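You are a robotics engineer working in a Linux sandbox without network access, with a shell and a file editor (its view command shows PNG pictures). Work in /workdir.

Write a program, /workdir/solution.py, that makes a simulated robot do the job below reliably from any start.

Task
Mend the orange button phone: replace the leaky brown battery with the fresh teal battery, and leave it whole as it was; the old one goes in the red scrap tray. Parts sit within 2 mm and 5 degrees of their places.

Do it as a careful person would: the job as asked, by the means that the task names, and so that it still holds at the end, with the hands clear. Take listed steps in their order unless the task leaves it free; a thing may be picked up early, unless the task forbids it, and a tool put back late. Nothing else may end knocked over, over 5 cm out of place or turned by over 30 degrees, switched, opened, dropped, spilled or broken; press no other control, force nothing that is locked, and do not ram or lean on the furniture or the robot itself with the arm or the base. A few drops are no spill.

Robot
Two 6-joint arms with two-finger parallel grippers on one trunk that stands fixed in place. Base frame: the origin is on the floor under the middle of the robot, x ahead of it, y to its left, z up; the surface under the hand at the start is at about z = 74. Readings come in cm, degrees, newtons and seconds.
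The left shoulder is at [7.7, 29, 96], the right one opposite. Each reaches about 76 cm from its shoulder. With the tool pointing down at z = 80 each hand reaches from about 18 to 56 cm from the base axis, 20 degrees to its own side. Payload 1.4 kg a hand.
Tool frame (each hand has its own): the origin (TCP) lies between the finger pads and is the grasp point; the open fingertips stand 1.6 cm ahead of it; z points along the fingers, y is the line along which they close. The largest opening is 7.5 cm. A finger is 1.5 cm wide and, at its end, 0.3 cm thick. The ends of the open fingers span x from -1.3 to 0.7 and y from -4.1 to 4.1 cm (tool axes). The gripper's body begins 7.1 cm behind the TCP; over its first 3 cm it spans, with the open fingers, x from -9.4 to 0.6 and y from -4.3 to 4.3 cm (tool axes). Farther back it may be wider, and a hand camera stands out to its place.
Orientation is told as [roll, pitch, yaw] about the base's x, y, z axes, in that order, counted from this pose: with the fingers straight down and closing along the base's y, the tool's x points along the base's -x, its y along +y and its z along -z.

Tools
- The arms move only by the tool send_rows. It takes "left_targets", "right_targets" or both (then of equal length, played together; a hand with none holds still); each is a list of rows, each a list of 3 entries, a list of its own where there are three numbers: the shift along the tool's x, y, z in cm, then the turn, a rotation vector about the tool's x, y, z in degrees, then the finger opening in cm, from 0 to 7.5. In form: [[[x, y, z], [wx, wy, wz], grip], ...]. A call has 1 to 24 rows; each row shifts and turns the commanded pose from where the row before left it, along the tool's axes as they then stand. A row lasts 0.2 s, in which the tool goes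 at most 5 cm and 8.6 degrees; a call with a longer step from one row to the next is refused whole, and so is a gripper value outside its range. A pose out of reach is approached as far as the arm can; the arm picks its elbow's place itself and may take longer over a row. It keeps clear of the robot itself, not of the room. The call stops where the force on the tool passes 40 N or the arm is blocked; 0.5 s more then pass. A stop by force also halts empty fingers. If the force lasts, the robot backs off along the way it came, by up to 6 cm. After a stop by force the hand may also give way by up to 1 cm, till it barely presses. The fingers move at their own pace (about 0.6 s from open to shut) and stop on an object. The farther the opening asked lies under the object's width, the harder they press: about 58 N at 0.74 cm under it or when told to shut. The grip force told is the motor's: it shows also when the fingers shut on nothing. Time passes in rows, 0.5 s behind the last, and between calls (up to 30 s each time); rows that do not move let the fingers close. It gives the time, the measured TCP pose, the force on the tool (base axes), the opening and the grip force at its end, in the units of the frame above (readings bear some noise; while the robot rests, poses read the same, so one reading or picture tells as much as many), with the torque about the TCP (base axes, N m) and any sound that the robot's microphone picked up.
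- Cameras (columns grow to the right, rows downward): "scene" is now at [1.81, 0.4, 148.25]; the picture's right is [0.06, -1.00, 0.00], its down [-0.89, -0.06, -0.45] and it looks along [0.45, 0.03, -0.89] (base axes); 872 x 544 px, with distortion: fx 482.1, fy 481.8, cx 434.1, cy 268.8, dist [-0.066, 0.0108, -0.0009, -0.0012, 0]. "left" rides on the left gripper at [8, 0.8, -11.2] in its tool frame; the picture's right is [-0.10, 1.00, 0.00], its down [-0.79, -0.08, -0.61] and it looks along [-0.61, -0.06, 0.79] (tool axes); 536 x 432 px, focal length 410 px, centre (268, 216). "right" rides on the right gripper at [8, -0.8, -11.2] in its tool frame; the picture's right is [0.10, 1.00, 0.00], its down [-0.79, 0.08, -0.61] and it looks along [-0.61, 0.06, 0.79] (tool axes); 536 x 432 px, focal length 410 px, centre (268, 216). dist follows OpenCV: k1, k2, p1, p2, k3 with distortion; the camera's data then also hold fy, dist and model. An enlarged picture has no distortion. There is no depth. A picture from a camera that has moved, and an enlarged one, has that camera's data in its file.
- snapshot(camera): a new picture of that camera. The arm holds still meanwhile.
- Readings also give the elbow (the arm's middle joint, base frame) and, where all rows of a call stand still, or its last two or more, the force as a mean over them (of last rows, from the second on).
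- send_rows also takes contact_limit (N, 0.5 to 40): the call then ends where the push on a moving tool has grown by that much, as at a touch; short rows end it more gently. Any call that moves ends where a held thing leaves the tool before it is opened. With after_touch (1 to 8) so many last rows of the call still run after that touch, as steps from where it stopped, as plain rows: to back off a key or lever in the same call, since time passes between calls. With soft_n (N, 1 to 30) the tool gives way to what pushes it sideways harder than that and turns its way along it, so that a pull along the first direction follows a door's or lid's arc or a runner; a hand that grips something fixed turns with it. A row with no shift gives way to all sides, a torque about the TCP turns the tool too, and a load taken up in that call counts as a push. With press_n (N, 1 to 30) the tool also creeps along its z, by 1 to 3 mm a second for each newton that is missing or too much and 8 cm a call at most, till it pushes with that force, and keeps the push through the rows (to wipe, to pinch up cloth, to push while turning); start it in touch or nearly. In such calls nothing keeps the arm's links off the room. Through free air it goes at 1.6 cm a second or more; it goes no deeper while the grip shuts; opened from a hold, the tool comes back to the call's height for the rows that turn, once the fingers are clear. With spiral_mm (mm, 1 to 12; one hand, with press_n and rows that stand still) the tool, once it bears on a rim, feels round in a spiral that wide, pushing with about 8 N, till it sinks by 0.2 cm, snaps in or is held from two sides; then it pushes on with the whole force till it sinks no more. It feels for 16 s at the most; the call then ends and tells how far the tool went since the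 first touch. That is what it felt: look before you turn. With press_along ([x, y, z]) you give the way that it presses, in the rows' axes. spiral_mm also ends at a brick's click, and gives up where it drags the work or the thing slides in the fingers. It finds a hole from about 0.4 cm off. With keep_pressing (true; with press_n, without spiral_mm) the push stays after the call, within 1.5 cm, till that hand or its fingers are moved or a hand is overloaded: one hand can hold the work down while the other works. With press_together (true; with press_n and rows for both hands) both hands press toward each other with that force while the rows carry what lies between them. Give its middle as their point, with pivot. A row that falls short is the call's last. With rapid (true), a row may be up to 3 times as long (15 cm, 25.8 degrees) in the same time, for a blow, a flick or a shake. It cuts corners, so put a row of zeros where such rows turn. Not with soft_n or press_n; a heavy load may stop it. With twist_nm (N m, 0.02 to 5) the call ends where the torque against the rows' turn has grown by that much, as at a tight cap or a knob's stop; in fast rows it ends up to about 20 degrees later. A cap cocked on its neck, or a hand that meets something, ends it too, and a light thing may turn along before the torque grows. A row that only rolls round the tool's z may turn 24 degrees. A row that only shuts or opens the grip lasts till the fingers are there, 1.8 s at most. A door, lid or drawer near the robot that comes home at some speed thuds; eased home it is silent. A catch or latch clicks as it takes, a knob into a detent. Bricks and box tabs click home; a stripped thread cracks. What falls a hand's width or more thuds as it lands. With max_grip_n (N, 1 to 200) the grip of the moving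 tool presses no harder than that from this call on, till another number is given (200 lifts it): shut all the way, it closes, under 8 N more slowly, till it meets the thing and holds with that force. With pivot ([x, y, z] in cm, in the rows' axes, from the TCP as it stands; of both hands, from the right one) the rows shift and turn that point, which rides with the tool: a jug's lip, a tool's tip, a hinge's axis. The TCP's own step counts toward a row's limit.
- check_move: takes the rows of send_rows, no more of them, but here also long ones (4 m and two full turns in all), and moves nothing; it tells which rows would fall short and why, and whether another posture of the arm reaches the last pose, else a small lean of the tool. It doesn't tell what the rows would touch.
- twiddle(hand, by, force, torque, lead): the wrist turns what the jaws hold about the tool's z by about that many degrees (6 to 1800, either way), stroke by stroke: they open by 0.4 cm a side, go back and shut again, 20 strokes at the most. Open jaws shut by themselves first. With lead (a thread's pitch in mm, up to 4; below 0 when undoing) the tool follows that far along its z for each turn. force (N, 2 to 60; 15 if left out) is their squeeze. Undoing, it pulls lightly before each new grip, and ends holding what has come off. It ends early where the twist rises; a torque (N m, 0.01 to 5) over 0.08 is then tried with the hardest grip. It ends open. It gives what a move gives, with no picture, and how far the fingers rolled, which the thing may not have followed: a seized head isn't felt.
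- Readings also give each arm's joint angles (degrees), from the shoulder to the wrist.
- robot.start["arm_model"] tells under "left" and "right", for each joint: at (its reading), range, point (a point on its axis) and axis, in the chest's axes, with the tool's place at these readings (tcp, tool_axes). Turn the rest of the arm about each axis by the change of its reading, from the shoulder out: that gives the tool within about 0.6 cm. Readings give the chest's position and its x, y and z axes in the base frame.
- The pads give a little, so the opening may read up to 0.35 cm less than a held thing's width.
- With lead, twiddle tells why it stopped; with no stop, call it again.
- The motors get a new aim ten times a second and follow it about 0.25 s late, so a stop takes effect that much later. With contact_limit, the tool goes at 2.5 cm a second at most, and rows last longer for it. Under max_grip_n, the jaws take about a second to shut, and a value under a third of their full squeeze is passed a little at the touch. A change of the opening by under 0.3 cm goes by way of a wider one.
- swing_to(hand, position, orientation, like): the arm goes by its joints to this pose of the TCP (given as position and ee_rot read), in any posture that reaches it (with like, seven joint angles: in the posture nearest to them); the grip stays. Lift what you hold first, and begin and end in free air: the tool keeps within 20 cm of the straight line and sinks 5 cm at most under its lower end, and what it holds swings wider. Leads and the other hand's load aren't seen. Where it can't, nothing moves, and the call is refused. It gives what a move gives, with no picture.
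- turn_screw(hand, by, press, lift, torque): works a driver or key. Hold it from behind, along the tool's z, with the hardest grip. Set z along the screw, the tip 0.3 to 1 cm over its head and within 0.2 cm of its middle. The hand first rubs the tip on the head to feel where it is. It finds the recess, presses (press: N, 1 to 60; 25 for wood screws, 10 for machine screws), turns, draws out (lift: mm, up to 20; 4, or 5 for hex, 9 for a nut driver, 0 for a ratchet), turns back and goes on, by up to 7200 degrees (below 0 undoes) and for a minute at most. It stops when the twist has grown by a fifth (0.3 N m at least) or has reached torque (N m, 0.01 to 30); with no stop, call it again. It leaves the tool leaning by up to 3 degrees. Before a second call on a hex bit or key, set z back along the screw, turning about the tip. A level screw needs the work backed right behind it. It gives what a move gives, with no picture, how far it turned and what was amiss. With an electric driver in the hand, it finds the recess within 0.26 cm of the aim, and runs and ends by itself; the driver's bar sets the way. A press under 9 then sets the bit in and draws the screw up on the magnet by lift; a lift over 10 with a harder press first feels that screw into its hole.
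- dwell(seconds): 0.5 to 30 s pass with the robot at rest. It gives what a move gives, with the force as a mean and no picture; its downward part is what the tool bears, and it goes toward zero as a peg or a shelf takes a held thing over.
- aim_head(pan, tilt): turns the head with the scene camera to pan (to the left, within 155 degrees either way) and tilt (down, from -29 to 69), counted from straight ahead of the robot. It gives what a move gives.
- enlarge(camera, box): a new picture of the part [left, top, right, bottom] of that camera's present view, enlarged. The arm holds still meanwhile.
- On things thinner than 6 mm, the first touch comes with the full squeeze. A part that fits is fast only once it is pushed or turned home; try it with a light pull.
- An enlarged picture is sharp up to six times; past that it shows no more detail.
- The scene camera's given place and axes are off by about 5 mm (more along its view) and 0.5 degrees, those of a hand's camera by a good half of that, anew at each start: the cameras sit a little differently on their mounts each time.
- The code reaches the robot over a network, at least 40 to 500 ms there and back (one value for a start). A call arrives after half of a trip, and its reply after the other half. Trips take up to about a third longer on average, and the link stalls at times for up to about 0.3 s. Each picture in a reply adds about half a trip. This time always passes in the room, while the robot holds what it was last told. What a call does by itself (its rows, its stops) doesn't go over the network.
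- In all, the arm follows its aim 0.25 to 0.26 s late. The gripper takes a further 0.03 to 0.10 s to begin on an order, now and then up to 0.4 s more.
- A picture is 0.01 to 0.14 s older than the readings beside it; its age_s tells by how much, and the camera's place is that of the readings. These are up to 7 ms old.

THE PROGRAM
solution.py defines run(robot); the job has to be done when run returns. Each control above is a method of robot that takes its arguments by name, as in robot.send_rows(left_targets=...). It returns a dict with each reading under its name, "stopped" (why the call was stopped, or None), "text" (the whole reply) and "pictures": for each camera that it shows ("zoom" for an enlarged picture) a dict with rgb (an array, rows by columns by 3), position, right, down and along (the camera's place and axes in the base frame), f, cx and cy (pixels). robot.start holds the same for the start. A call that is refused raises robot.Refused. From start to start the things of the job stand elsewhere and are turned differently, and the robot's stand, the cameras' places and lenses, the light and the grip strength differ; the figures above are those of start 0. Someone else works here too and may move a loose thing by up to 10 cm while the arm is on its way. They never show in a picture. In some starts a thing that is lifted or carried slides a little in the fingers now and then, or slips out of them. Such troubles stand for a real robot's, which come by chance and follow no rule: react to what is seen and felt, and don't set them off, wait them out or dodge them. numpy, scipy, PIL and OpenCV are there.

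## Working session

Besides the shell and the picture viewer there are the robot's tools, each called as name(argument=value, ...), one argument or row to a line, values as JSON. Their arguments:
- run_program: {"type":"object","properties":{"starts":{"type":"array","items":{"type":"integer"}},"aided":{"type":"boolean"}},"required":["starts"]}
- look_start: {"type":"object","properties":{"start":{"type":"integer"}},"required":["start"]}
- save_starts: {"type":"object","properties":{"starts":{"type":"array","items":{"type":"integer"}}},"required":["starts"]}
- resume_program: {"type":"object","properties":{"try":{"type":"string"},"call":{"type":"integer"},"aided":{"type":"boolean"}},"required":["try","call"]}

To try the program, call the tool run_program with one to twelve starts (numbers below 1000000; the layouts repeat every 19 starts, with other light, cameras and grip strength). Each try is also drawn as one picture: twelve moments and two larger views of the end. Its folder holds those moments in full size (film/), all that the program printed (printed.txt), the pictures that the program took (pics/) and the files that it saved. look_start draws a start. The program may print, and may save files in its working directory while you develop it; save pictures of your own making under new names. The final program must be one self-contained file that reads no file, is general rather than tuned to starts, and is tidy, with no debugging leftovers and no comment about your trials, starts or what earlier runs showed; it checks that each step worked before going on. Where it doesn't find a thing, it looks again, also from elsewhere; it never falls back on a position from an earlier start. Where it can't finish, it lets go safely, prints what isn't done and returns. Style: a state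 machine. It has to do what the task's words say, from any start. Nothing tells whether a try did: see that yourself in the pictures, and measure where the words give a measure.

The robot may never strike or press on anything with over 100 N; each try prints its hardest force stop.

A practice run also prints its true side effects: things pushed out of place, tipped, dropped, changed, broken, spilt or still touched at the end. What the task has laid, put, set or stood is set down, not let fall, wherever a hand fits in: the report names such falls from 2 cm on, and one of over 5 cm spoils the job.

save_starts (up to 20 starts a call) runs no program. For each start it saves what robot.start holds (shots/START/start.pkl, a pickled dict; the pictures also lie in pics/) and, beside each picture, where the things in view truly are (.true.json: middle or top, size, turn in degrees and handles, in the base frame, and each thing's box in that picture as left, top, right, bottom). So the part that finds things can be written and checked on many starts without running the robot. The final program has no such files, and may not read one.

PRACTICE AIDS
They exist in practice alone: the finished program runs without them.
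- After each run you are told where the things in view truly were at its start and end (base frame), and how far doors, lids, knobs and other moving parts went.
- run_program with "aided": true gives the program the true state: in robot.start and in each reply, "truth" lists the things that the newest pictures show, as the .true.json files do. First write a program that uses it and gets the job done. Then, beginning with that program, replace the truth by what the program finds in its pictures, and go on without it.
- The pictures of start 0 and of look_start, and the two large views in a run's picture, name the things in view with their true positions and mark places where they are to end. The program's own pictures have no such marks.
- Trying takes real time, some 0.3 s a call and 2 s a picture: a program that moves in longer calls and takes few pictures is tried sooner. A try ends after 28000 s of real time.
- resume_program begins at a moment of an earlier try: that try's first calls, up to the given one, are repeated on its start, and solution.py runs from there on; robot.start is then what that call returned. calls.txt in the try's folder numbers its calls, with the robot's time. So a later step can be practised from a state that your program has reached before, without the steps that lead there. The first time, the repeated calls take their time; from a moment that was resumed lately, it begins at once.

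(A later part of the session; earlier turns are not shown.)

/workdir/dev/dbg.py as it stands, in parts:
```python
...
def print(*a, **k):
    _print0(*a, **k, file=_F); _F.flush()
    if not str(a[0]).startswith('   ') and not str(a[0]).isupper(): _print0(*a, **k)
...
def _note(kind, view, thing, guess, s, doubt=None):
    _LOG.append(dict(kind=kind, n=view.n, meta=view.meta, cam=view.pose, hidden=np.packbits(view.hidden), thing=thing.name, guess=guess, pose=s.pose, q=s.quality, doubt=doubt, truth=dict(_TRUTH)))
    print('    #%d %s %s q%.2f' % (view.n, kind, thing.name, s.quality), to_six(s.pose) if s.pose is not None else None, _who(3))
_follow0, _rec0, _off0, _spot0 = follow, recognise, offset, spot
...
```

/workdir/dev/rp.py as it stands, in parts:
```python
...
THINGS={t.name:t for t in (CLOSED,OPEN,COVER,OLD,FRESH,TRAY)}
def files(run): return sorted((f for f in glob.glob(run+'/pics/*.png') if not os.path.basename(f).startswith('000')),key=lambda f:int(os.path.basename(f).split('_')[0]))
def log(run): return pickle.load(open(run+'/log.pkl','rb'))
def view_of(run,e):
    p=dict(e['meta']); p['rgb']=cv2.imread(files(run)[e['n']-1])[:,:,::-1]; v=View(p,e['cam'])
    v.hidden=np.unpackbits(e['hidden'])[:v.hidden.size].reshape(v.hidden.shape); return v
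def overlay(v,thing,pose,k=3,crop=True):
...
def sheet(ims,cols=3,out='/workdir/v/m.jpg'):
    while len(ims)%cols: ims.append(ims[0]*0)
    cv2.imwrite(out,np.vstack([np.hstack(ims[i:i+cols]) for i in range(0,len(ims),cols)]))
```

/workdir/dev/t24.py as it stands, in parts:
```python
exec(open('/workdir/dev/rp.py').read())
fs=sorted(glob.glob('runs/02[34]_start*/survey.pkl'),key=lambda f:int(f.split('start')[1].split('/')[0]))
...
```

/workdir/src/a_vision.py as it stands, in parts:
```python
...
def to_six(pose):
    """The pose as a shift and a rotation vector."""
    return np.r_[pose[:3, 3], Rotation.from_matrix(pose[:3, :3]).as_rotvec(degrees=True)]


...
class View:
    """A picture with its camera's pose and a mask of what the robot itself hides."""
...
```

run_program(
  starts=[42,43,44,45,46,48,49,50],
  aided=true,
)

```text
start 42: the program ran to its end; ended at 257 s after 210 calls; force stops 0; side effects: none; picture: runs/028_start42/film.png
truly, at the start (base frame, cm): orange button phone middle [38.1, -7.1, 75.3], turned -136.0 degrees; fresh teal battery middle [38.9, -19.4, 75.6], turned -118.0 degrees; orange battery cover middle [36.8, -5.9, 75.7], turned -136.0 degrees; blue repair pad middle [39.1, -12.5, 74.6], turned -118.0 degrees; red scrap tray middle [45.0, 19.9, 75.5], turned -127.0 degrees; battery leaflet middle [69.5, -14.0, 87.3], turned -92.0 degrees
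truly, at the end (base frame, cm): orange button phone middle [38.3, -7.2, 75.3], turned -136.0 degrees; orange battery cover middle [37.0, -5.9, 75.7], turned -136.0 degrees; leaky brown battery middle [44.8, 21.3, 74.7], turned -88.0 degrees; scrap top [45.0, 20.0, 74.4], turned -127.0 degrees; red scrap tray middle [45.0, 20.0, 75.5], turned -127.0 degrees; blue repair pad middle [39.1, -12.5, 74.6], turned -118.0 degrees
The phone has its fresh battery and is closed; the old battery is in the scrap tray.
pictures 88

start 43: the program ran to its end; ended at 384 s after 338 calls; force stops 0; side effects: none; picture: runs/028_start43/film.png
truly, at the start (base frame, cm): orange button phone middle [42.8, -4.7, 75.3], turned -71.0 degrees; fresh teal battery middle [47.5, -12.9, 75.6], turned -59.0 degrees; orange battery cover middle [41.1, -5.3, 75.7], turned -71.0 degrees; scrap top [48.6, 25.4, 74.4], turned -63.0 degrees; red scrap tray middle [48.6, 25.4, 75.5], turned -63.0 degrees; blue repair pad middle [41.7, -9.1, 74.6], turned -59.0 degrees
truly, at the end (base frame, cm): orange button phone middle [42.6, -3.8, 75.3], turned -74.0 degrees; orange battery cover middle [40.9, -4.3, 75.7], turned -74.0 degrees; leaky brown battery middle [49.6, 27.6, 74.7], turned -91.0 degrees; scrap top [48.6, 25.4, 74.4], turned -63.0 degrees; red scrap tray middle [48.6, 25.4, 75.5], turned -63.0 degrees; blue repair pad middle [41.8, -9.1, 74.6], turned -59.0 degrees
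  trouble: the left camera does not show its fingers clearly
  trouble: the left camera does not show its fingers clearly
  trouble: the left camera does not show its fingers clearly
  trouble: the left camera does not show its fingers clearly
  trouble: the left camera does not show its fingers clearly
  trouble: the cover is not seen properly in the fingers
  trouble: the left hand does not see the old battery
The phone has its fresh battery and is closed; the old battery is in the scrap tray.
pictures 135

start 44: the program ran to its end; ended at 83 s after 65 calls; force stops 9, the hardest at 48 N; side effects: bp cover is still touched; picture: runs/028_start44/film.png
truly, at the start (base frame, cm): orange button phone middle [41.1, -11.3, 75.3], turned -71.0 degrees; fresh teal battery middle [49.3, -21.3, 75.6], turned -81.0 degrees; orange battery cover middle [39.4, -11.9, 75.7], turned -71.0 degrees; scrap top [33.2, 10.1, 74.4], turned -92.0 degrees; red scrap tray middle [33.2, 10.1, 75.5], turned -92.0 degrees; blue repair pad middle [45.4, -15.6, 74.6], turned -81.0 degrees; battery leaflet middle [73.1, -18.0, 87.3], turned -96.0 degrees
truly, at the end (base frame, cm): orange button phone middle [41.0, -11.1, 75.3], turned -69.0 degrees; fresh teal battery middle [49.4, -21.3, 75.6], turned -81.0 degrees; orange battery cover middle [29.4, -16.2, 74.5], turned -41.0 degrees; leaky brown battery middle [39.7, -11.6, 75.6], turned -69.0 degrees; scrap top [33.2, 10.1, 74.4], turned -92.0 degrees; blue repair pad middle [45.5, -15.6, 74.6], turned -81.0 degrees; red scrap tray middle [33.2, 10.1, 75.5], turned -92.0 degrees; battery leaflet middle [73.1, -18.0, 87.3], turned -96.0 degrees
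  trouble: the right arm was stopped: stopped in row 2 (right hand): the force on the tool passed its limit at 48 N (the readings are from after the stop); the commanded pose is now the measured one
  trouble: the right arm was stopped: stopped in row 2 (right hand): the force on the tool passed its limit at 47 N (the readings are from after the stop); the commanded pose is now the measured one
  trouble: the right arm was stopped: stopped in row 2 (right hand): the force on the tool passed its limit at 44 N (the readings are from after the stop); the commanded pose is now the measured one
  trouble: the right arm was stopped: stopped in row 2 (right hand): the force on the tool passed its limit at 43 N (the readings are from after the stop); the commanded pose is now the measured one
  trouble: the right arm was stopped: stopped in row 2 (right hand): the force on the tool passed its limit at 43 N (the readings are from after the stop); the commanded pose is now the measured one
  trouble: the right arm was stopped: stopped in row 2 (right hand): the force on the tool passed its limit at 40 N (the readings are from after the stop); the commanded pose is now the measured one
  trouble: the right arm was stopped: stopped in row 2 (right hand): the force on the tool passed its limit at 40 N (the readings are from after the stop); the commanded pose is now the measured one
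  trouble: the right arm was stopped: stopped in row 2 (right hand): the force on the tool passed its limit at 40 N (the readings are from after the stop); the commanded pose is now the measured one
Not done: the old battery is not in its place, the fresh battery is not in its place, the cover is not in its place
pictures 15

start 45: the program ran to its end; ended at 272 s after 234 calls; force stops 0; side effects: none; picture: runs/028_start45/film.png
truly, at the start (base frame, cm): orange button phone middle [50.0, -6.2, 75.3], turned -100.0 degrees; fresh teal battery middle [45.8, -14.0, 75.6], turned -113.0 degrees; orange battery cover middle [48.2, -5.9, 75.7], turned -100.0 degrees; scrap top [58.2, 16.9, 74.4], turned -97.0 degrees; blue repair pad middle [45.5, -7.1, 74.6], turned -113.0 degrees; red scrap tray middle [58.2, 16.9, 75.5], turned -97.0 degrees
truly, at the end (base frame, cm): orange button phone middle [50.3, -5.7, 75.3], turned -96.0 degrees; orange battery cover middle [48.5, -5.5, 75.7], turned -96.0 degrees; leaky brown battery middle [59.1, 16.4, 74.7], turned -93.0 degrees; scrap top [58.2, 16.9, 74.4], turned -97.0 degrees; blue repair pad middle [45.5, -7.1, 74.6], turned -113.0 degrees; red scrap tray middle [58.2, 16.9, 75.5], turned -97.0 degrees
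The phone has its fresh battery and is closed; the old battery is in the scrap tray.
pictures 94

start 46: the program ran to its end; ended at 296 s after 263 calls; force stops 0; side effects: none; picture: runs/028_start46/film.png
truly, at the start (base frame, cm): orange button phone middle [31.0, -16.6, 75.3], turned -128.0 degrees; fresh teal battery middle [29.8, -29.6, 75.6], turned -125.0 degrees; orange battery cover middle [29.6, -15.5, 75.7], turned -128.0 degrees; scrap top [26.4, 6.1, 74.4], turned -55.0 degrees; red scrap tray middle [26.4, 6.1, 75.5], turned -55.0 degrees; blue repair pad middle [30.8, -22.8, 74.6], turned -125.0 degrees; battery leaflet middle [65.6, -15.9, 87.3], turned -85.0 degrees
truly, at the end (base frame, cm): orange button phone middle [30.5, -15.7, 75.3], turned -128.0 degrees; orange battery cover middle [29.1, -14.6, 75.7], turned -128.0 degrees; leaky brown battery middle [28.0, 5.4, 74.7], turned -93.0 degrees; scrap top [26.4, 6.1, 74.4], turned -55.0 degrees; blue repair pad middle [30.8, -22.8, 74.6], turned -125.0 degrees; red scrap tray middle [26.4, 6.1, 75.5], turned -55.0 degrees
  trouble: the cover has moved
The phone has its fresh battery and is closed; the old battery is in the scrap tray.
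pictures 120

start 48: the program ran to its end; ended at 301 s after 229 calls; force stops 0; side effects: none; picture: runs/028_start48/film.png
truly, at the start (base frame, cm): orange button phone middle [39.6, -19.3, 75.3], turned -81.0 degrees; fresh teal battery middle [49.0, -25.5, 75.6], turned -75.0 degrees; orange battery cover middle [37.8, -19.6, 75.7], turned -81.0 degrees; scrap top [38.9, 5.0, 74.4], turned -103.0 degrees; red scrap tray middle [38.9, 5.0, 75.5], turned -103.0 degrees; blue repair pad middle [44.5, -20.3, 74.6], turned -75.0 degrees
truly, at the end (base frame, cm): orange button phone middle [39.1, -19.7, 75.3], turned -84.0 degrees; fresh teal battery middle [37.6, -19.8, 75.6], turned -84.0 degrees; orange battery cover middle [37.4, -19.8, 75.7], turned -84.0 degrees; leaky brown battery middle [39.3, 4.7, 74.7], turned -89.0 degrees; scrap top [38.9, 5.0, 74.4], turned -103.0 degrees; blue repair pad middle [44.5, -20.3, 74.6], turned -75.0 degrees; red scrap tray middle [38.9, 5.0, 75.5], turned -103.0 degrees
  trouble: the cover is not seen properly in the fingers
The phone has its fresh battery and is closed; the old battery is in the scrap tray.
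pictures 94

start 49: the program ran to its end; ended at 266 s after 233 calls; force stops 0; side effects: none; picture: runs/028_start49/film.png
truly, at the start (base frame, cm): orange button phone middle [42.0, -8.7, 75.3], turned -114.0 degrees; fresh teal battery middle [41.6, -16.2, 75.6], turned -105.0 degrees; orange battery cover middle [40.4, -8.0, 75.7], turned -114.0 degrees; red scrap tray middle [40.6, 16.3, 75.5], turned -84.0 degrees; blue repair pad middle [40.3, -9.5, 74.6], turned -105.0 degrees; battery leaflet middle [66.7, -10.3, 87.3], turned -92.0 degrees
truly, at the end (base frame, cm): orange button phone middle [41.3, -8.2, 75.3], turned -114.0 degrees; orange battery cover middle [39.6, -7.5, 75.7], turned -113.0 degrees; leaky brown battery middle [41.4, 17.5, 74.7], turned -87.0 degrees; scrap top [40.6, 16.2, 74.4], turned -84.0 degrees; red scrap tray middle [40.6, 16.2, 75.5], turned -84.0 degrees; blue repair pad middle [40.3, -9.5, 74.6], turned -105.0 degrees
The phone has its fresh battery and is closed; the old battery is in the scrap tray.
pictures 105

start 50: the program ran to its end; ended at 270 s after 201 calls; force stops 0; side effects: none; picture: runs/028_start50/film.png
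truly, at the start (base frame, cm): orange button phone middle [32.2, -8.9, 75.3], turned -65.0 degrees; fresh teal battery middle [36.8, -15.3, 75.6], turned -53.0 degrees; orange battery cover middle [30.5, -9.6, 75.7], turned -65.0 degrees; scrap top [32.8, 11.9, 74.4], turned -97.0 degrees; red scrap tray middle [32.8, 11.9, 75.5], turned -97.0 degrees; blue repair pad middle [30.6, -12.2, 74.6], turned -53.0 degrees; battery leaflet middle [58.5, -16.9, 87.3], turned -93.0 degrees
truly, at the end (base frame, cm): orange button phone middle [32.1, -9.1, 75.3], turned -64.0 degrees; fresh teal battery middle [30.8, -9.7, 75.6], turned -64.0 degrees; orange battery cover middle [30.5, -9.9, 75.7], turned -64.0 degrees; leaky brown battery middle [33.6, 11.0, 74.7], turned -111.0 degrees; scrap top [32.7, 11.7, 74.4], turned -98.0 degrees; blue repair pad middle [30.6, -12.2, 74.6], turned -53.0 degrees; red scrap tray middle [32.7, 11.7, 75.5], turned -98.0 degrees; battery leaflet middle [58.5, -16.9, 87.3], turned -93.0 degrees
The phone has its fresh battery and is closed; the old battery is in the scrap tray.
pictures 88
```

```bash
cd /workdir; python3 dev/sum.py 028 | cut -c1-520; sed -n '/^PUT_ASIDE/,/^SURVEY/p' runs/028_start44/log.txt | cut -c1-180 | head -34
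```

```text
028_start42 L4: LIFT4(pop) aside take2 SCRAP take2 FRESH8 take3 COVER3 FAST4(snap) I | Fmax 11 chk [0.08 0.04 0.06 0.11 0.1  0.08]
028_start43 L5: P[!the left camera does not show its fingers clearly] REC P[!the left camera does not show its fingers clearly] REC P[!the left camera does not show its fingers clearly] REC P[!the left camera does not show its fingers clearly] REC P[!the left camera does not show its fingers clearly] REC LIFT4[!the cover is not seen properly in the fingers] REC LIFT5(pop) aside take5[!the left hand does not see the old battery] REC take6 SCRAP take4 FRESH5 take5 COVER5 FAST4(snap) I | Fmax 9 chk [0.04 0.05 0.09 0.0
028_start44 L6: LIFT3(pop) aside[!the right arm was stopped: stopped in row 2 (righ] REC[!the right arm was stopped: stopped in row 2 (righ] REC[!the right arm was stopped: stopped in row 2 (righ] REC[!the right arm was stopped: stopped in row 2 (righ] REC[!the right arm was stopped: stopped in row 2 (righ] REC[!the right arm was stopped: stopped in row 2 (righ] REC[!the right arm was stopped: stopped in row 2 (righ] REC[!the right arm was stopped: stopped in row 2 (righ] GIVEUP | Fmax 37 chk 
028_start45 L7: LIFT6(pop) aside take3 SCRAP take3 FRESH11 take3 COVER5 FAST4(snap) I | Fmax 19 chk [0.04 0.06 0.05 0.06 0.16 0.1 ]
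028_start46 L8: LIFT3(pop) aside take3 SCRAP take2 FRESH5 take1[!the cover has moved] REC take2 aside take4 COVER8 FAST2(snap) I | Fmax 11 chk [0.02 0.05 0.09 0.15 0.13 0.06]
028_start48 L10: LIFT4(pop) aside[!the cover is not seen properly in the fingers] REC take3 aside take2 SCRAP take3 FRESH8 take4 COVER5(snap) FAST I | Fmax 25 chk [0.05 0.05 0.12 0.09 0.26 0.05]
028_start49 L11: LIFT5(pop) aside take2 SCRAP take6 FRESH6 take2 COVER19 FAST2(snap) I | Fmax 11 chk [0.01 0.03 0.08 0.02 0.1  0.21]
028_start50 L12: LIFT3(pop) aside take4 SCRAP take3 FRESH9 take2 COVER6(snap) FAST I | Fmax 31 chk [0.05 0.05 0.07 0.   0.08 0.05]
PUT_ASIDE
      R t57 move<go<carry n2 by [ 0.48 -0.03  0.38  0.05  0.58 -0.02] -> [39.78, -15.35, 78.89] [1.6, -34.9, 18.0] F [-1.4, -0.5, 0.5] w 4.71  
        TRUE orange battery cover [40.0, -15.3, 77.7] 19.0 0 [77.3, 78.0]
        TRUE orange battery cover [39.9, -15.4, 77.6] 19.0 0 [77.3, 78.0]
        TRUE leaky brown battery [39.6, -11.6, 75.6] 21.0 0 [75.3, 75.8]
    #13 follow cover q0.99 [ 40.09 -15.21  78.     1.26   0.44  18.76] look<carry<carry
      R t60 move<go<carry n9 by [  8.66   4.87  -6.53 -16.23  -0.44 -25.57] -> [28.15, -17.13, 79.14] [-0.4, -35.7, 49.1] F [0.6, -0.6, -0.2] w 4.71  
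        TRUE orange battery cover [28.5, -17.2, 77.8] 49.0 2 [77.4, 78.3]
    #14 follow cover q0.99 [ 28.4  -16.86  78.25   0.03  -0.56  48.69] look<carry<carry
    #15 follow cover q0.99 [ 28.4  -16.86  78.24   0.08  -0.55  48.69] look<put_aside<step
    #15 share table 1.00
      R t61 move<lower<set_down n3 by [ 0.61  0.07  0.59 -0.19  0.53  0.14] -> [27.89, -17.22, 78.35] [-0.1, -35.1, 49.1] F [0.2, -0.1, 0.3] w 4.71  
        TRUE orange battery cover [28.2, -17.3, 77.1] 49.0 1 [76.6, 77.5]
      R t62 move<lower<set_down n2 by [ 0.35  0.    0.49  0.   -0.    0.  ] -> [27.84, -17.22, 77.76] [0.0, -35.1, 49.2] F [-0.1, 0.1, 0.7] w 4.71  
        TRUE orange battery cover [28.2, -17.3, 76.5] 49.0 1 [76.0, 76.9]
      R t63 move<lower<set_down n2 by [ 0.35  0.    0.49  0.    0.   -0.  ] -> [27.85, -17.13, 77.24] [0.0, -35.1, 49.2] F [0.7, -0.7, 1.0] w 4.71  
        TRUE orange battery cover [28.2, -17.2, 76.0] 49.0 1 [75.5, 76.4]
      R t64 move<lower<set_down n2 by [ 0.35 -0.    0.49  0.    0.   -0.  ] -> [27.87, -17.07, 76.67] [0.0, -35.2, 49.3] F [0.6, -0.6, 0.2] w 4.71  
        TRUE orange battery cover [28.2, -17.2, 75.4] 49.0 1 [74.9, 75.8]
      R t65 move<lower<set_down n2 by [ 0.35 -0.    0.49  0.   -0.   -0.  ] -> [27.85, -17.06, 76.09] [0.0, -35.3, 49.3] F [0.3, -0.5, 2.2] w 4.71  
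        TRUE orange battery cover [28.2, -17.2, 74.8] 49.0 1 [74.4, 75.2]
      R t66 move<lower<set_down n2 by [ 0.35 -0.    0.49 -0.    0.   -0.  ] -> [27.81, -17.08, 75.76] [-0.1, -35.4, 49.3] F [-5.8, -6.4, 17.5] w 4.71  
        TRUE orange battery cover [28.2, -17.2, 74.5] 49.0 1 [74.1, 74.9]
      R t67 move<lower<set_down n2 by [0.35 0.   0.49 0.   0.   0.  ] -> [27.8, -17.16, 75.63] [0.9, -36.1, 48.5] F [-8.3, -12.0, 33.5] w 4.71  
        TRUE orange battery cover [28.1, -17.2, 74.4] 49.0 1 [74.0, 74.9]
      R t68 move<lower<set_down n2 by [ 0.35 -0.01  0.48  0.   -0.    0.  ] -> [27.79, -17.15, 75.71] [1.3, -36.5, 48.2] F [-2.4, -1.6, 6.0] w 4.71 stopped in row 2 (right hand): t
  trouble: the right arm was stopped: stopped in row 2 (right hand): the force on the tool passed its limit at 48 N (the readings are from after the stop); the commanded pose is no
RECOVER
      R t69 move<lower<set_down n2 by [ 0.36 -0.01  0.48 -0.   -0.   -0.  ] -> [27.8, -17.16, 75.66] [1.2, -37.0, 48.2] F [-7.8, -9.4, 27.5] w 4.71  ['stops so far: 1, the hardest 
      R t70 move<lower<set_down n2 by [ 0.36 -0.01  0.48  0.    0.   -0.  ] -> [27.78, -17.18, 75.69] [1.8, -37.8, 47.8] F [-0.6, -1.0, 4.7] w 4.71 stopped in row 2 (right hand): t
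  trouble: the right arm was stopped: stopped in row 2 (right hand): the force on the tool passed its limit at 47 N (the readings are from after the stop); the commanded pose is no
RECOVER
      R t71 move<lower<set_down n2 by [ 0.37 -0.01  0.47 -0.    0.    0.  ] -> [27.77, -17.17, 75.64] [1.7, -38.0, 47.8] F [-8.0, -7.5, 26.0] w 4.74  ['stops so far: 2, the hardest
      R t72 move<lower<set_down n2 by [ 0.37 -0.01  0.47  0.    0.    0.  ] -> [27.75, -17.18, 75.69] [1.9, -38.7, 47.7] F [-1.6, -0.8, 2.9] w 4.73 stopped in row 2 (right hand): t
```

View /workdir/runs/028_start44/film.png

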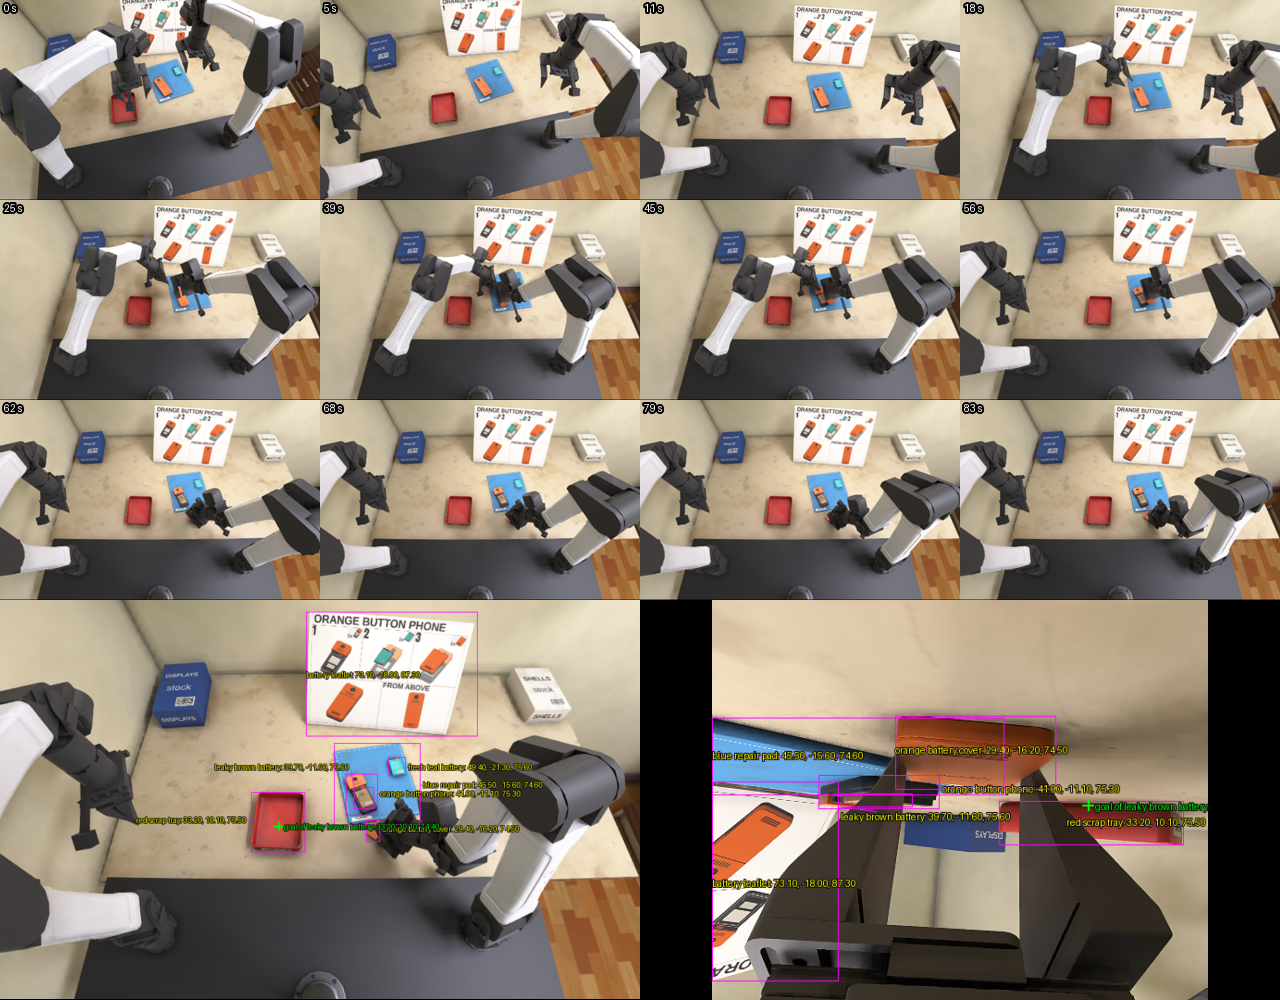

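```bash
cd /workdir; grep -h 'ERR.*check_battery' runs/02[78]_start*/log.txt | cut -c1-50 | awk '{printf "%s   ", $0; if (NR%3==0) print ""}'; echo; for s in 43 46 48; do echo == $s; grep -B7 -e 'trouble: the cover' -e 'trouble: the left hand' runs/028_start$s/log.txt | cut -c1-190; done; cat > dev/t25.py <<'E'
exec(open('/workdir/dev/rp.py').read())
ims=[]
for a in sys.argv[1:]:
    r,n,*k=a.split(':'); run=glob.glob('/workdir/runs/'+r)[0]
    es=[e for e in log(run) if e['n']==int(n)]
    if not es: ims.append(cv2.resize(cv2.imread(files(run)[int(n)-1]),(500,500))); continue
    e=es[int(k[0]) if k else 0]; v=view_of(run,e); im=overlay(v,THINGS[e['thing']],e['pose'])
    cv2.putText(im,'%s %s q%.2f'%(a,e['thing'],e['q']),(4,14),0,.5,(0,255,255),1); ims.append(im)
sheet(ims,3)
E
```

```text
   ERR [ 0.02  0.05 -0.04  0.09  0.06  0.04] check      ERR [ 0.03  0.06 -0.09 -0.05 -0.1  -0.13] check      ERR [-0.1   0.05 -0.01  0.04 -0.21  0.06] check   
   ERR [-0.05  0.05 -0.06 -0.02 -0.1  -0.05] check      ERR [-0.01 -0.03 -0.1  -0.03 -0.17  0.12] check      ERR [-0.02 -0.02 -0.1  -0.12 -0.17  0.11] check   
   ERR [-0.08  0.04  0.01  0.11 -0.1   0.08] check      ERR [-0.05  0.04 -0.06 -0.02 -0.08 -0.02] check      ERR [-0.03 -0.04 -0.09 -0.05 -0.19 -0.09] check   
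   ERR [-0.04 -0.05 -0.04 -0.02  0.09  0.04] check      ERR [ 0.04  0.04 -0.05  0.02 -0.11  0.1 ] check      ERR [ 0.04  0.06 -0.04 -0.06 -0.16 -0.08] check   
   ERR [ 0.02  0.05 -0.05  0.15  0.12  0.04] check      ERR [-0.    0.05 -0.09 -0.03 -0.12  0.03] check      ERR [ 0.    0.05 -0.09 -0.07 -0.13 -0.06] check   
   ERR [-0.05  0.04 -0.07 -0.05 -0.26 -0.01] check      ERR [-0.05  0.05 -0.12 -0.09 -0.25  0.05] check      ERR [-0.01 -0.03 -0.05  0.   -0.1   0.16] check   
   ERR [ 0.   -0.03 -0.08 -0.02 -0.1   0.21] check      ERR [ 0.05  0.05 -0.07 -0.   -0.08 -0.05] check      ERR [ 0.04  0.04 -0.06 -0.    0.08  0.04] check   

== 43
        TRUE orange button phone [42.9, -5.0, 75.3] 18.0 0 [74.6, 76.1]
        TRUE orange battery cover [41.2, -5.5, 75.7] 19.0 0 [75.3, 76.1]
      R t73 move<lift_cover<step n12 by [-2.05  0.08 -2.58 -0.15 -0.59  0.1 ] -> [39.66, -6.59, 77.81] [-0.6, -29.1, 20.0] F [1.7, 1.4, -5.5] w 4.7  
        TRUE orange button phone [41.2, -5.8, 76.1] 18.0 8 [74.6, 77.6]
        TRUE orange battery cover [39.6, -6.4, 76.7] 19.0 8 [75.8, 77.5]
        TRUE orange button phone [41.2, -5.8, 76.1] 18.0 8 [74.6, 77.5]
    #35 follow cover q0.67 [39.96 -6.51 76.86 -2.08  7.57 19.34] look<track<cover_error
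  trouble: the cover is not seen properly in the fingers
--
   ERR [ 1.07 -0.71  1.89 -2.94 -3.96 -0.11] has_moved<still<align
   ERR [-0.4   0.43 -1.    2.4   1.61  0.18] align<straddle<take_part
      L t201 move<nudge<align n5 by [-0.57 -0.44 -1.38  2.71 -2.13  0.15] -> [43.65, -5.05, 80.81] [-2.6, -1.3, 19.0] F [1.4, -0.7, 0.6] w 4.36  
    #62 follow old battery q0.12 [43.71 -5.14 78.07 -2.17 -1.42 18.91] track<align<straddle
    #62 follow old battery q0.55 [42.34 -4.35 78.2  -2.09  2.04 19.01] seek<track<align
    #62 spot old battery [(0.54, array([41.71, -4.15, 20.  ]))]
    #62 recognise old battery q0.65 [41.18 -4.57 79.76  1.44 -1.28 18.9 ] best_of<search<seek
  trouble: the left hand does not see the old battery
== 46
      R t188 move<nudge<align n9 by [ 1.37 -0.01  4.34 -0.47  0.35 -3.86] -> [37.52, -4.64, 76.99] [0.5, -0.2, -33.6] F [0.0, -0.3, 0.6] w 5.84  
        TRUE orange battery cover [44.0, -8.9, 74.4] -36.0 0 [74.0, 74.7]
    #70 follow cover q0.16 [ 37.52  -4.25  74.76   0.56  -0.72 -33.03] track<align<straddle
    #70 follow cover q0.16 [ 37.58  -4.14  74.77   0.64  -0.77 -33.09] seek<track<align
    #70 spot cover [(0.84, array([ 44.16,  -8.01, -35.  ]))]
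    #70 recognise cover q1.00 [ 44.07  -8.03  74.92   0.93  -0.7  -32.95] best_of<search<seek
   ERR [ 6.66 -3.52  0.17  0.37 -0.1   0.25] has_moved<still<align
  trouble: the cover has moved
== 48
        TRUE orange battery cover [37.8, -23.1, 77.7] 9.0 0 [77.3, 78.1]
        TRUE orange battery cover [37.7, -23.1, 77.7] 9.0 0 [77.3, 78.1]
        TRUE leaky brown battery [37.9, -19.6, 75.6] 9.0 0 [75.3, 75.8]
    #14 follow cover q0.98 [ 37.91 -23.07  77.87   0.68   0.88   7.77] look<carry<carry
      R t64 move<go<carry n12 by [  0.97  17.65  -0.69 -13.    -1.14 -26.92] -> [29.86, -7.02, 79.09] [0.0, -28.2, 37.9] F [-1.3, -3.2, -0.2] w 4.68  
        TRUE orange battery cover [30.0, -7.3, 77.7] 39.0 1 [77.2, 78.1]
    #15 follow cover q0.68 [29.98 -6.92 78.03  0.15 -0.26 37.47] look<carry<carry
  trouble: the cover is not seen properly in the fingers
```

```bash
cd /workdir; sed -n '/^TAKE_PART/,/trouble: the left hand/p' runs/028_start43/log.txt | grep -v TRUE | cut -c1-170 | head -40; python3 dev/t25.py 028_start43:2 028_start43:35 028_start43:58 028_start43:62:2 028_start48:15 028_start48:14
```

```text
TAKE_PART
    #55 spot old battery [(0.71, array([52.75, 41.  , 15.  ])), (0.69, array([42.25, -3.75, 20.  ])), (0.64, array([ 58.25,  42.25, -90.  ])), (0.61, array([45.75, 34.5 ,
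    #56 recognise old battery q1.00 [42.05 -3.84 75.88  1.01 -0.36 19.17] find<locate<take_part
    #56 share brown 0.83
      L t191 move<go<hover n18 by [ -4.12 -41.68  14.87  -0.65   0.89   1.09] -> [42.22, -3.51, 82.48] [0.1, 0.5, 19.4] F [-4.7, 3.9, -0.6] w 5.85  
    #57 follow old battery q1.00 [41.62 -3.73 75.37  2.01  2.97 20.13] seek<hover<take_part
   ERR [-0.43  0.1  -0.5   1.48  3.25  0.96] has_moved<take_part<step
      L t194 move<nudge<align n9 by [ 0.33 -0.32  4.61 -2.02  2.19 -0.73] -> [41.75, -3.96, 77.44] [2.4, 2.4, 19.9] F [0.3, 1.2, 0.1] w 4.62  
    #58 follow old battery q0.40 [42.09 -4.37 75.35  1.99  3.06 19.63] track<align<straddle
    #58 follow old battery q1.00 [42.31 -4.36 76.09  1.52  2.   19.22] seek<track<align
   ERR [ 0.69 -0.63  0.73 -0.34 -1.03 -0.91] has_moved<still<align
   ERR [-0.54  0.61 -1.09  0.55  0.72  0.62] align<straddle<take_part
      L t196 move<nudge<align n4 by [-0.55 -0.47 -1.09  0.24 -0.85  0.88] -> [42.09, -4.16, 78.2] [2.4, 2.1, 19.0] F [2.0, -1.4, -1.8] w 4.36  
    #59 follow old battery q1.00 [42.42 -4.45 76.17  1.41  1.99 19.08] track<align<straddle
   ERR [ 0.11 -0.09  0.08 -0.11 -0.02 -0.13] has_moved<still<align
   ERR [-0.38  0.44 -0.39  0.69  0.38 -0.13] align<straddle<take_part
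      L t197 move<nudge<align n4 by [-0.48 -0.39 -0.42  0.84 -0.13 -0.31] -> [42.02, -4.12, 78.09] [2.6, 2.2, 19.0] F [1.8, 0.0, 0.0] w 4.36  ["left hand out of reach, ap
    #60 follow old battery q1.00 [42.39 -4.44 76.13  1.36  2.04 19.07] track<align<straddle
   ERR [-0.03  0.01 -0.05 -0.06  0.04 -0.02] has_moved<still<align
   ERR [-0.4   0.48 -0.46  0.93  0.42 -0.11] align<straddle<take_part
      L t198 move<nudge<align n4 by [-0.4  -0.47 -0.47  0.93 -0.42 -0.07] -> [42.99, -4.8, 79.4] [0.0, 0.6, 19.1] F [-1.2, 1.8, 0.6] w 4.36  
    #61 follow old battery q0.36 [42.69 -4.72 76.18  1.38  2.05 19.23] track<align<straddle
    #61 follow old battery q0.36 [42.7  -4.44 75.95  2.63  1.41 19.36] seek<track<align
    #61 spot old battery [(0.65, array([44.14, -4.94, 20.  ]))]
    #61 recognise old battery q1.00 [43.46 -5.15 78.02 -2.21 -1.4  18.93] best_of<search<seek
   ERR [ 1.07 -0.71  1.89 -2.94 -3.96 -0.11] has_moved<still<align
   ERR [-0.4   0.43 -1.    2.4   1.61  0.18] align<straddle<take_part
      L t201 move<nudge<align n5 by [-0.57 -0.44 -1.38  2.71 -2.13  0.15] -> [43.65, -5.05, 80.81] [-2.6, -1.3, 19.0] F [1.4, -0.7, 0.6] w 4.36  
    #62 follow old battery q0.12 [43.71 -5.14 78.07 -2.17 -1.42 18.91] track<align<straddle
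    #62 follow old battery q0.55 [42.34 -4.35 78.2  -2.09  2.04 19.01] seek<track<align
    #62 spot old battery [(0.54, array([41.71, -4.15, 20.  ]))]
    #62 recognise old battery q0.65 [41.18 -4.57 79.76  1.44 -1.28 18.9 ] best_of<search<seek
  trouble: the left hand does not see the old battery
TAKE_PART
    #67 spot old battery [(0.71, array([42. , -3.5, 15. ])), (0.67, array([52.5, 41. , 20. ])), (0.66, array([57.75, 41.75,  0.  ])), (0.59, array([43.75, 33.5 , 35.  ]))
    #68 recognise old battery q1.00 [41.91 -3.58 75.84  0.78 -0.69 17.83] find<locate<take_part
    #68 share brown 0.83
      L t225 move<go<hover n18 by [ -4.81 -40.85  14.85  -1.13   0.87   2.03] -> [42.05, -3.49, 83.11] [-0.5, 0.7, 18.1] F [-4.0, 3.8, -0.1] w 5.85  
    #69 follow old battery q1.00 [41.53 -3.74 75.5   1.47  2.15 18.67] seek<hover<take_part
   ERR [-0.36 -0.17 -0.37  1.11  2.34  0.84] has_moved<take_part<step
```

View /workdir/v/m.jpg

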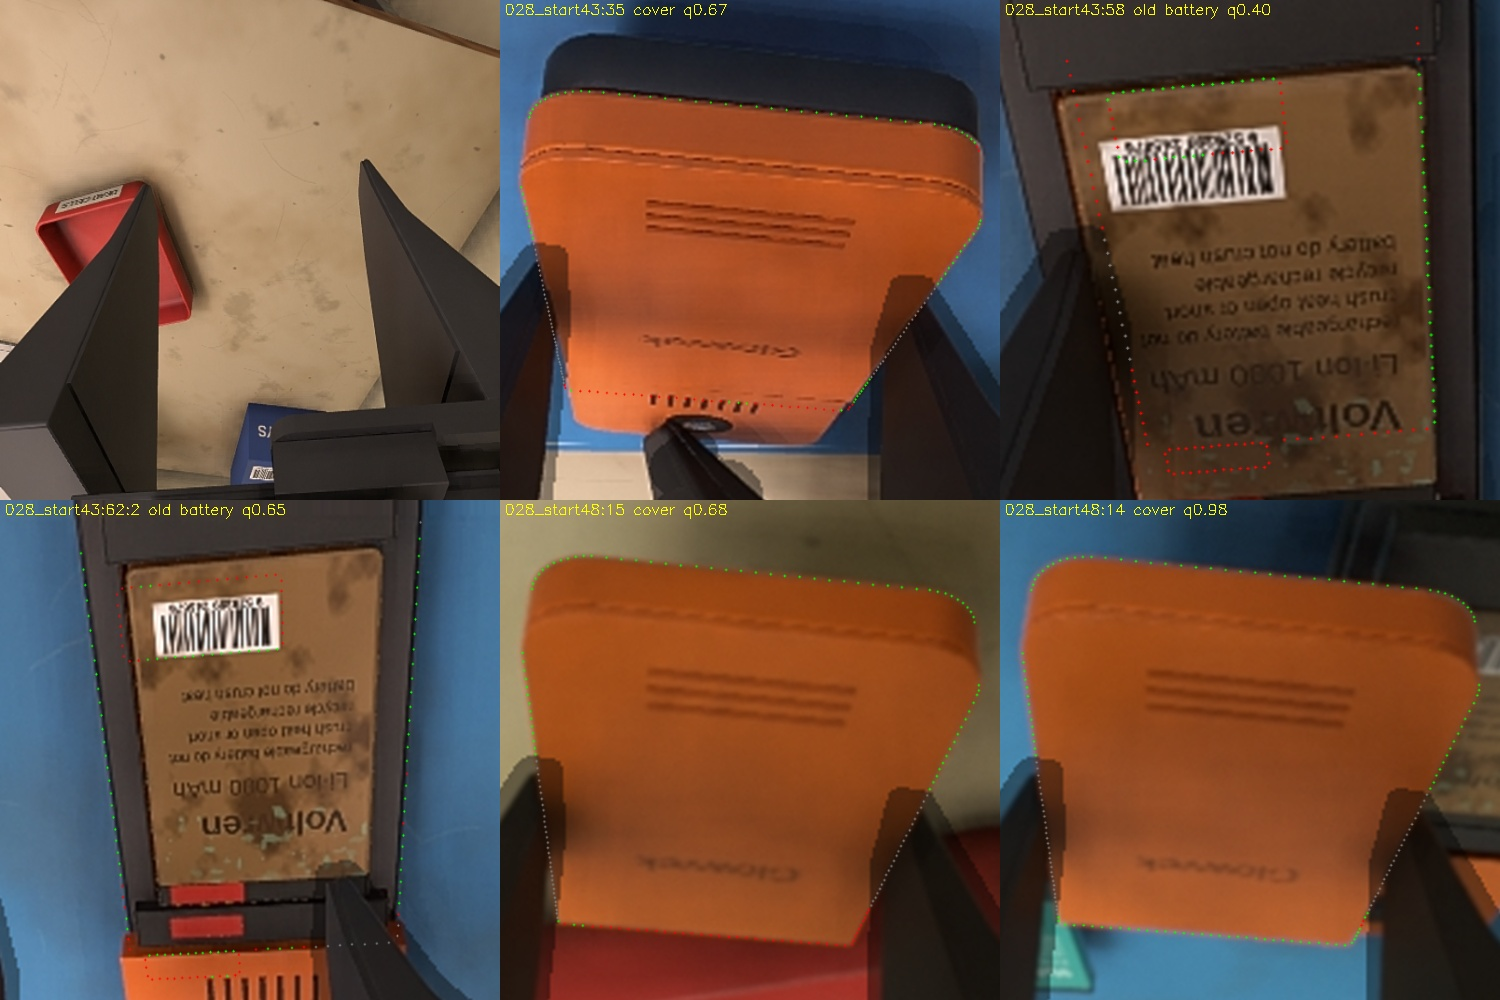

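```bash
cd /workdir; grep -h "out of reach" runs/02[5-8]*/log.txt | sed 's/.*w [0-9.]* *//' | sort | uniq -c; grep -c "out of reach" runs/02[5-8]*/log.txt | grep -v ':0'; cat > dev/t26.py <<'E'
exec(open('/workdir/dev/rp.py').read())
for run in sys.argv[1:]:
    last={};out=[]
    for e in log(run):
        f=files(run)[e['n']-1]; cam=os.path.basename(f).split('_')[1][:-4]
        if cam not in('left','right') or e['n']==last.get('n'): continue
        p=dict(e['meta']); p['rgb']=np.zeros((4,4,3)); given=View(p).pose
        d=to_six(inv(given)@e['cam']); last['n']=e['n']
        if cam in last and abs(d-last[cam])[:3].max()>.08: out.append((e['n'],cam,(d-last[cam]).round(2),p.get('age_s')))
        last.setdefault(cam,d)
    print(run,len(out)); [print('   ',*o) for o in out[:8]]
E
python3 dev/t26.py runs/028_start4[2356] runs/028_start4[89]; sed -n '125,140p' runs/028_start43/calls.txt | cut -c1-200
```

```text
      1 : the arm can't take that pose"]
      1 : the arm is stretched; shor']
runs/028_start43/log.txt:1
runs/028_start48/log.txt:1
runs/028_start42 11
    14 left [-0.15  0.09  0.09 -0.35 -0.03  0.12] 0.032
    25 left [-0.01 -0.    0.11 -0.22 -0.    0.05] 0.044
    29 left [ 0.03 -0.08  0.15 -0.11  0.16 -0.02] 0.053
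    30 left [ 0.03 -0.05  0.09  0.05  0.06  0.04] 0.034
    31 left [ 0.04 -0.06  0.09  0.1   0.06  0.04] 0.038
    32 left [-0.    0.02  0.08 -0.06  0.07  0.1 ] 0.049
    67 left [ 0.12 -0.07  0.05 -0.03  0.15 -0.04] 0.048
    68 left [ 0.13 -0.08  0.05  0.    0.16 -0.04] 0.057
runs/028_start43 17
    35 right [-0.08  0.02  0.07 -0.02 -0.02 -0.05] 0.074
    40 right [-0.09 -0.    0.02  0.05  0.07 -0.06] 0.094
    43 right [-0.08  0.    0.03 -0.02 -0.09 -0.11] 0.078
    44 right [-0.1  -0.    0.02  0.08  0.05 -0.04] 0.085
    57 left [ 0.12 -0.08  0.18  0.17  0.3   0.06] 0.077
    69 left [ 0.07 -0.15  0.11  0.23  0.23  0.13] 0.093
    71 left [ 0.06 -0.2   0.18  0.36  0.34  0.29] 0.072
    72 left [-0.01 -0.09  0.05 -0.02 -0.02 -0.07] 0.085
runs/028_start45 43
    42 right [ 0.01 -0.    0.11  0.06 -0.09 -0.03] 0.047
    43 right [ 0.03  0.05  0.14 -0.01 -0.03  0.06] 0.025
    44 right [ 0.02  0.02  0.12  0.08 -0.08  0.  ] 0.048
    45 right [ 0.02  0.01  0.15  0.06 -0.05 -0.04] 0.036
    46 right [-0.01  0.03  0.13  0.06 -0.03  0.05] 0.044
    47 right [ 0.04  0.    0.13 -0.01 -0.06  0.02] 0.052
    48 right [ 0.04 -0.04  0.2   0.32 -0.17 -0.14] 0.026
    49 right [ 0.01  0.    0.13  0.05 -0.03 -0.01] 0.022
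runs/028_start46 6
    28 right [ 0.09 -0.04 -0.02 -0.03  0.12 -0.07] 0.037
    44 right [ 0.1  -0.06 -0.02  0.02  0.12 -0.02] 0.023
    45 right [ 0.08 -0.07 -0.01  0.02  0.01 -0.09] 0.048
    84 right [ 0.08 -0.1   0.01 -0.07  0.18 -0.05] 0.053
    98 right [ 0.03 -0.11 -0.08 -0.01  0.19 -0.06] 0.048
    99 right [ 0.1  -0.03 -0.03  0.03 -0.08  0.03] 0.03
runs/028_start48 7
    12 left [ 0.03  0.09 -0.01  0.07 -0.14 -0.11] 0.037
    40 right [ 0.12 -0.05  0.02  0.07  0.08 -0.1 ] 0.028
    42 right [ 0.09 -0.15 -0.11 -0.    0.02 -0.15] 0.049
    52 right [ 0.1   0.03  0.01 -0.01  0.05 -0.04] 0.037
    64 right [ 0.09 -0.02 -0.    0.01  0.04 -0.17] 0.029
    68 right [ 0.08 -0.09  0.11 -0.09 -0.01 -0.04] 0.037
    83 right [ 0.02 -0.1   0.08  0.16  0.08  0.1 ] 0.033
runs/028_start49 55
    13 right [ 0.08 -0.09  0.09  0.27  0.03 -0.07] 0.042
    14 right [ 0.09 -0.09  0.05  0.22  0.07 -0.03] 0.049
    16 left [ 0.1  -0.03  0.05 -0.06  0.03 -0.08] 0.027
    17 left [ 0.12 -0.05  0.05 -0.01  0.01 -0.09] 0.029
    43 right [ 0.1  -0.13  0.07  0.2   0.08 -0.12] 0.024
    44 right [ 0.13 -0.05  0.08  0.18  0.13 -0.1 ] 0.03
    45 right [ 0.13 -0.08  0.1   0.18  0.09 -0.11] 0.022
    46 right [ 0.13 -0.08  0.11  0.2   0.1  -0.15] 0.027
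125 145.3 s send_rows
126 146.5 s send_rows
127 148.4 s send_rows
128 151.4 s send_rows
129 152.5 s send_rows
130 152.5 s snapshot
131 155.8 s send_rows
132 155.8 s snapshot
133 156.0 s snapshot
134 157.0 s send_rows
135 158.0 s send_rows
136 159.0 s send_rows
137 159.9 s send_rows
138 160.9 s send_rows
139 161.9 s send_rows
140 162.9 s send_rows
```

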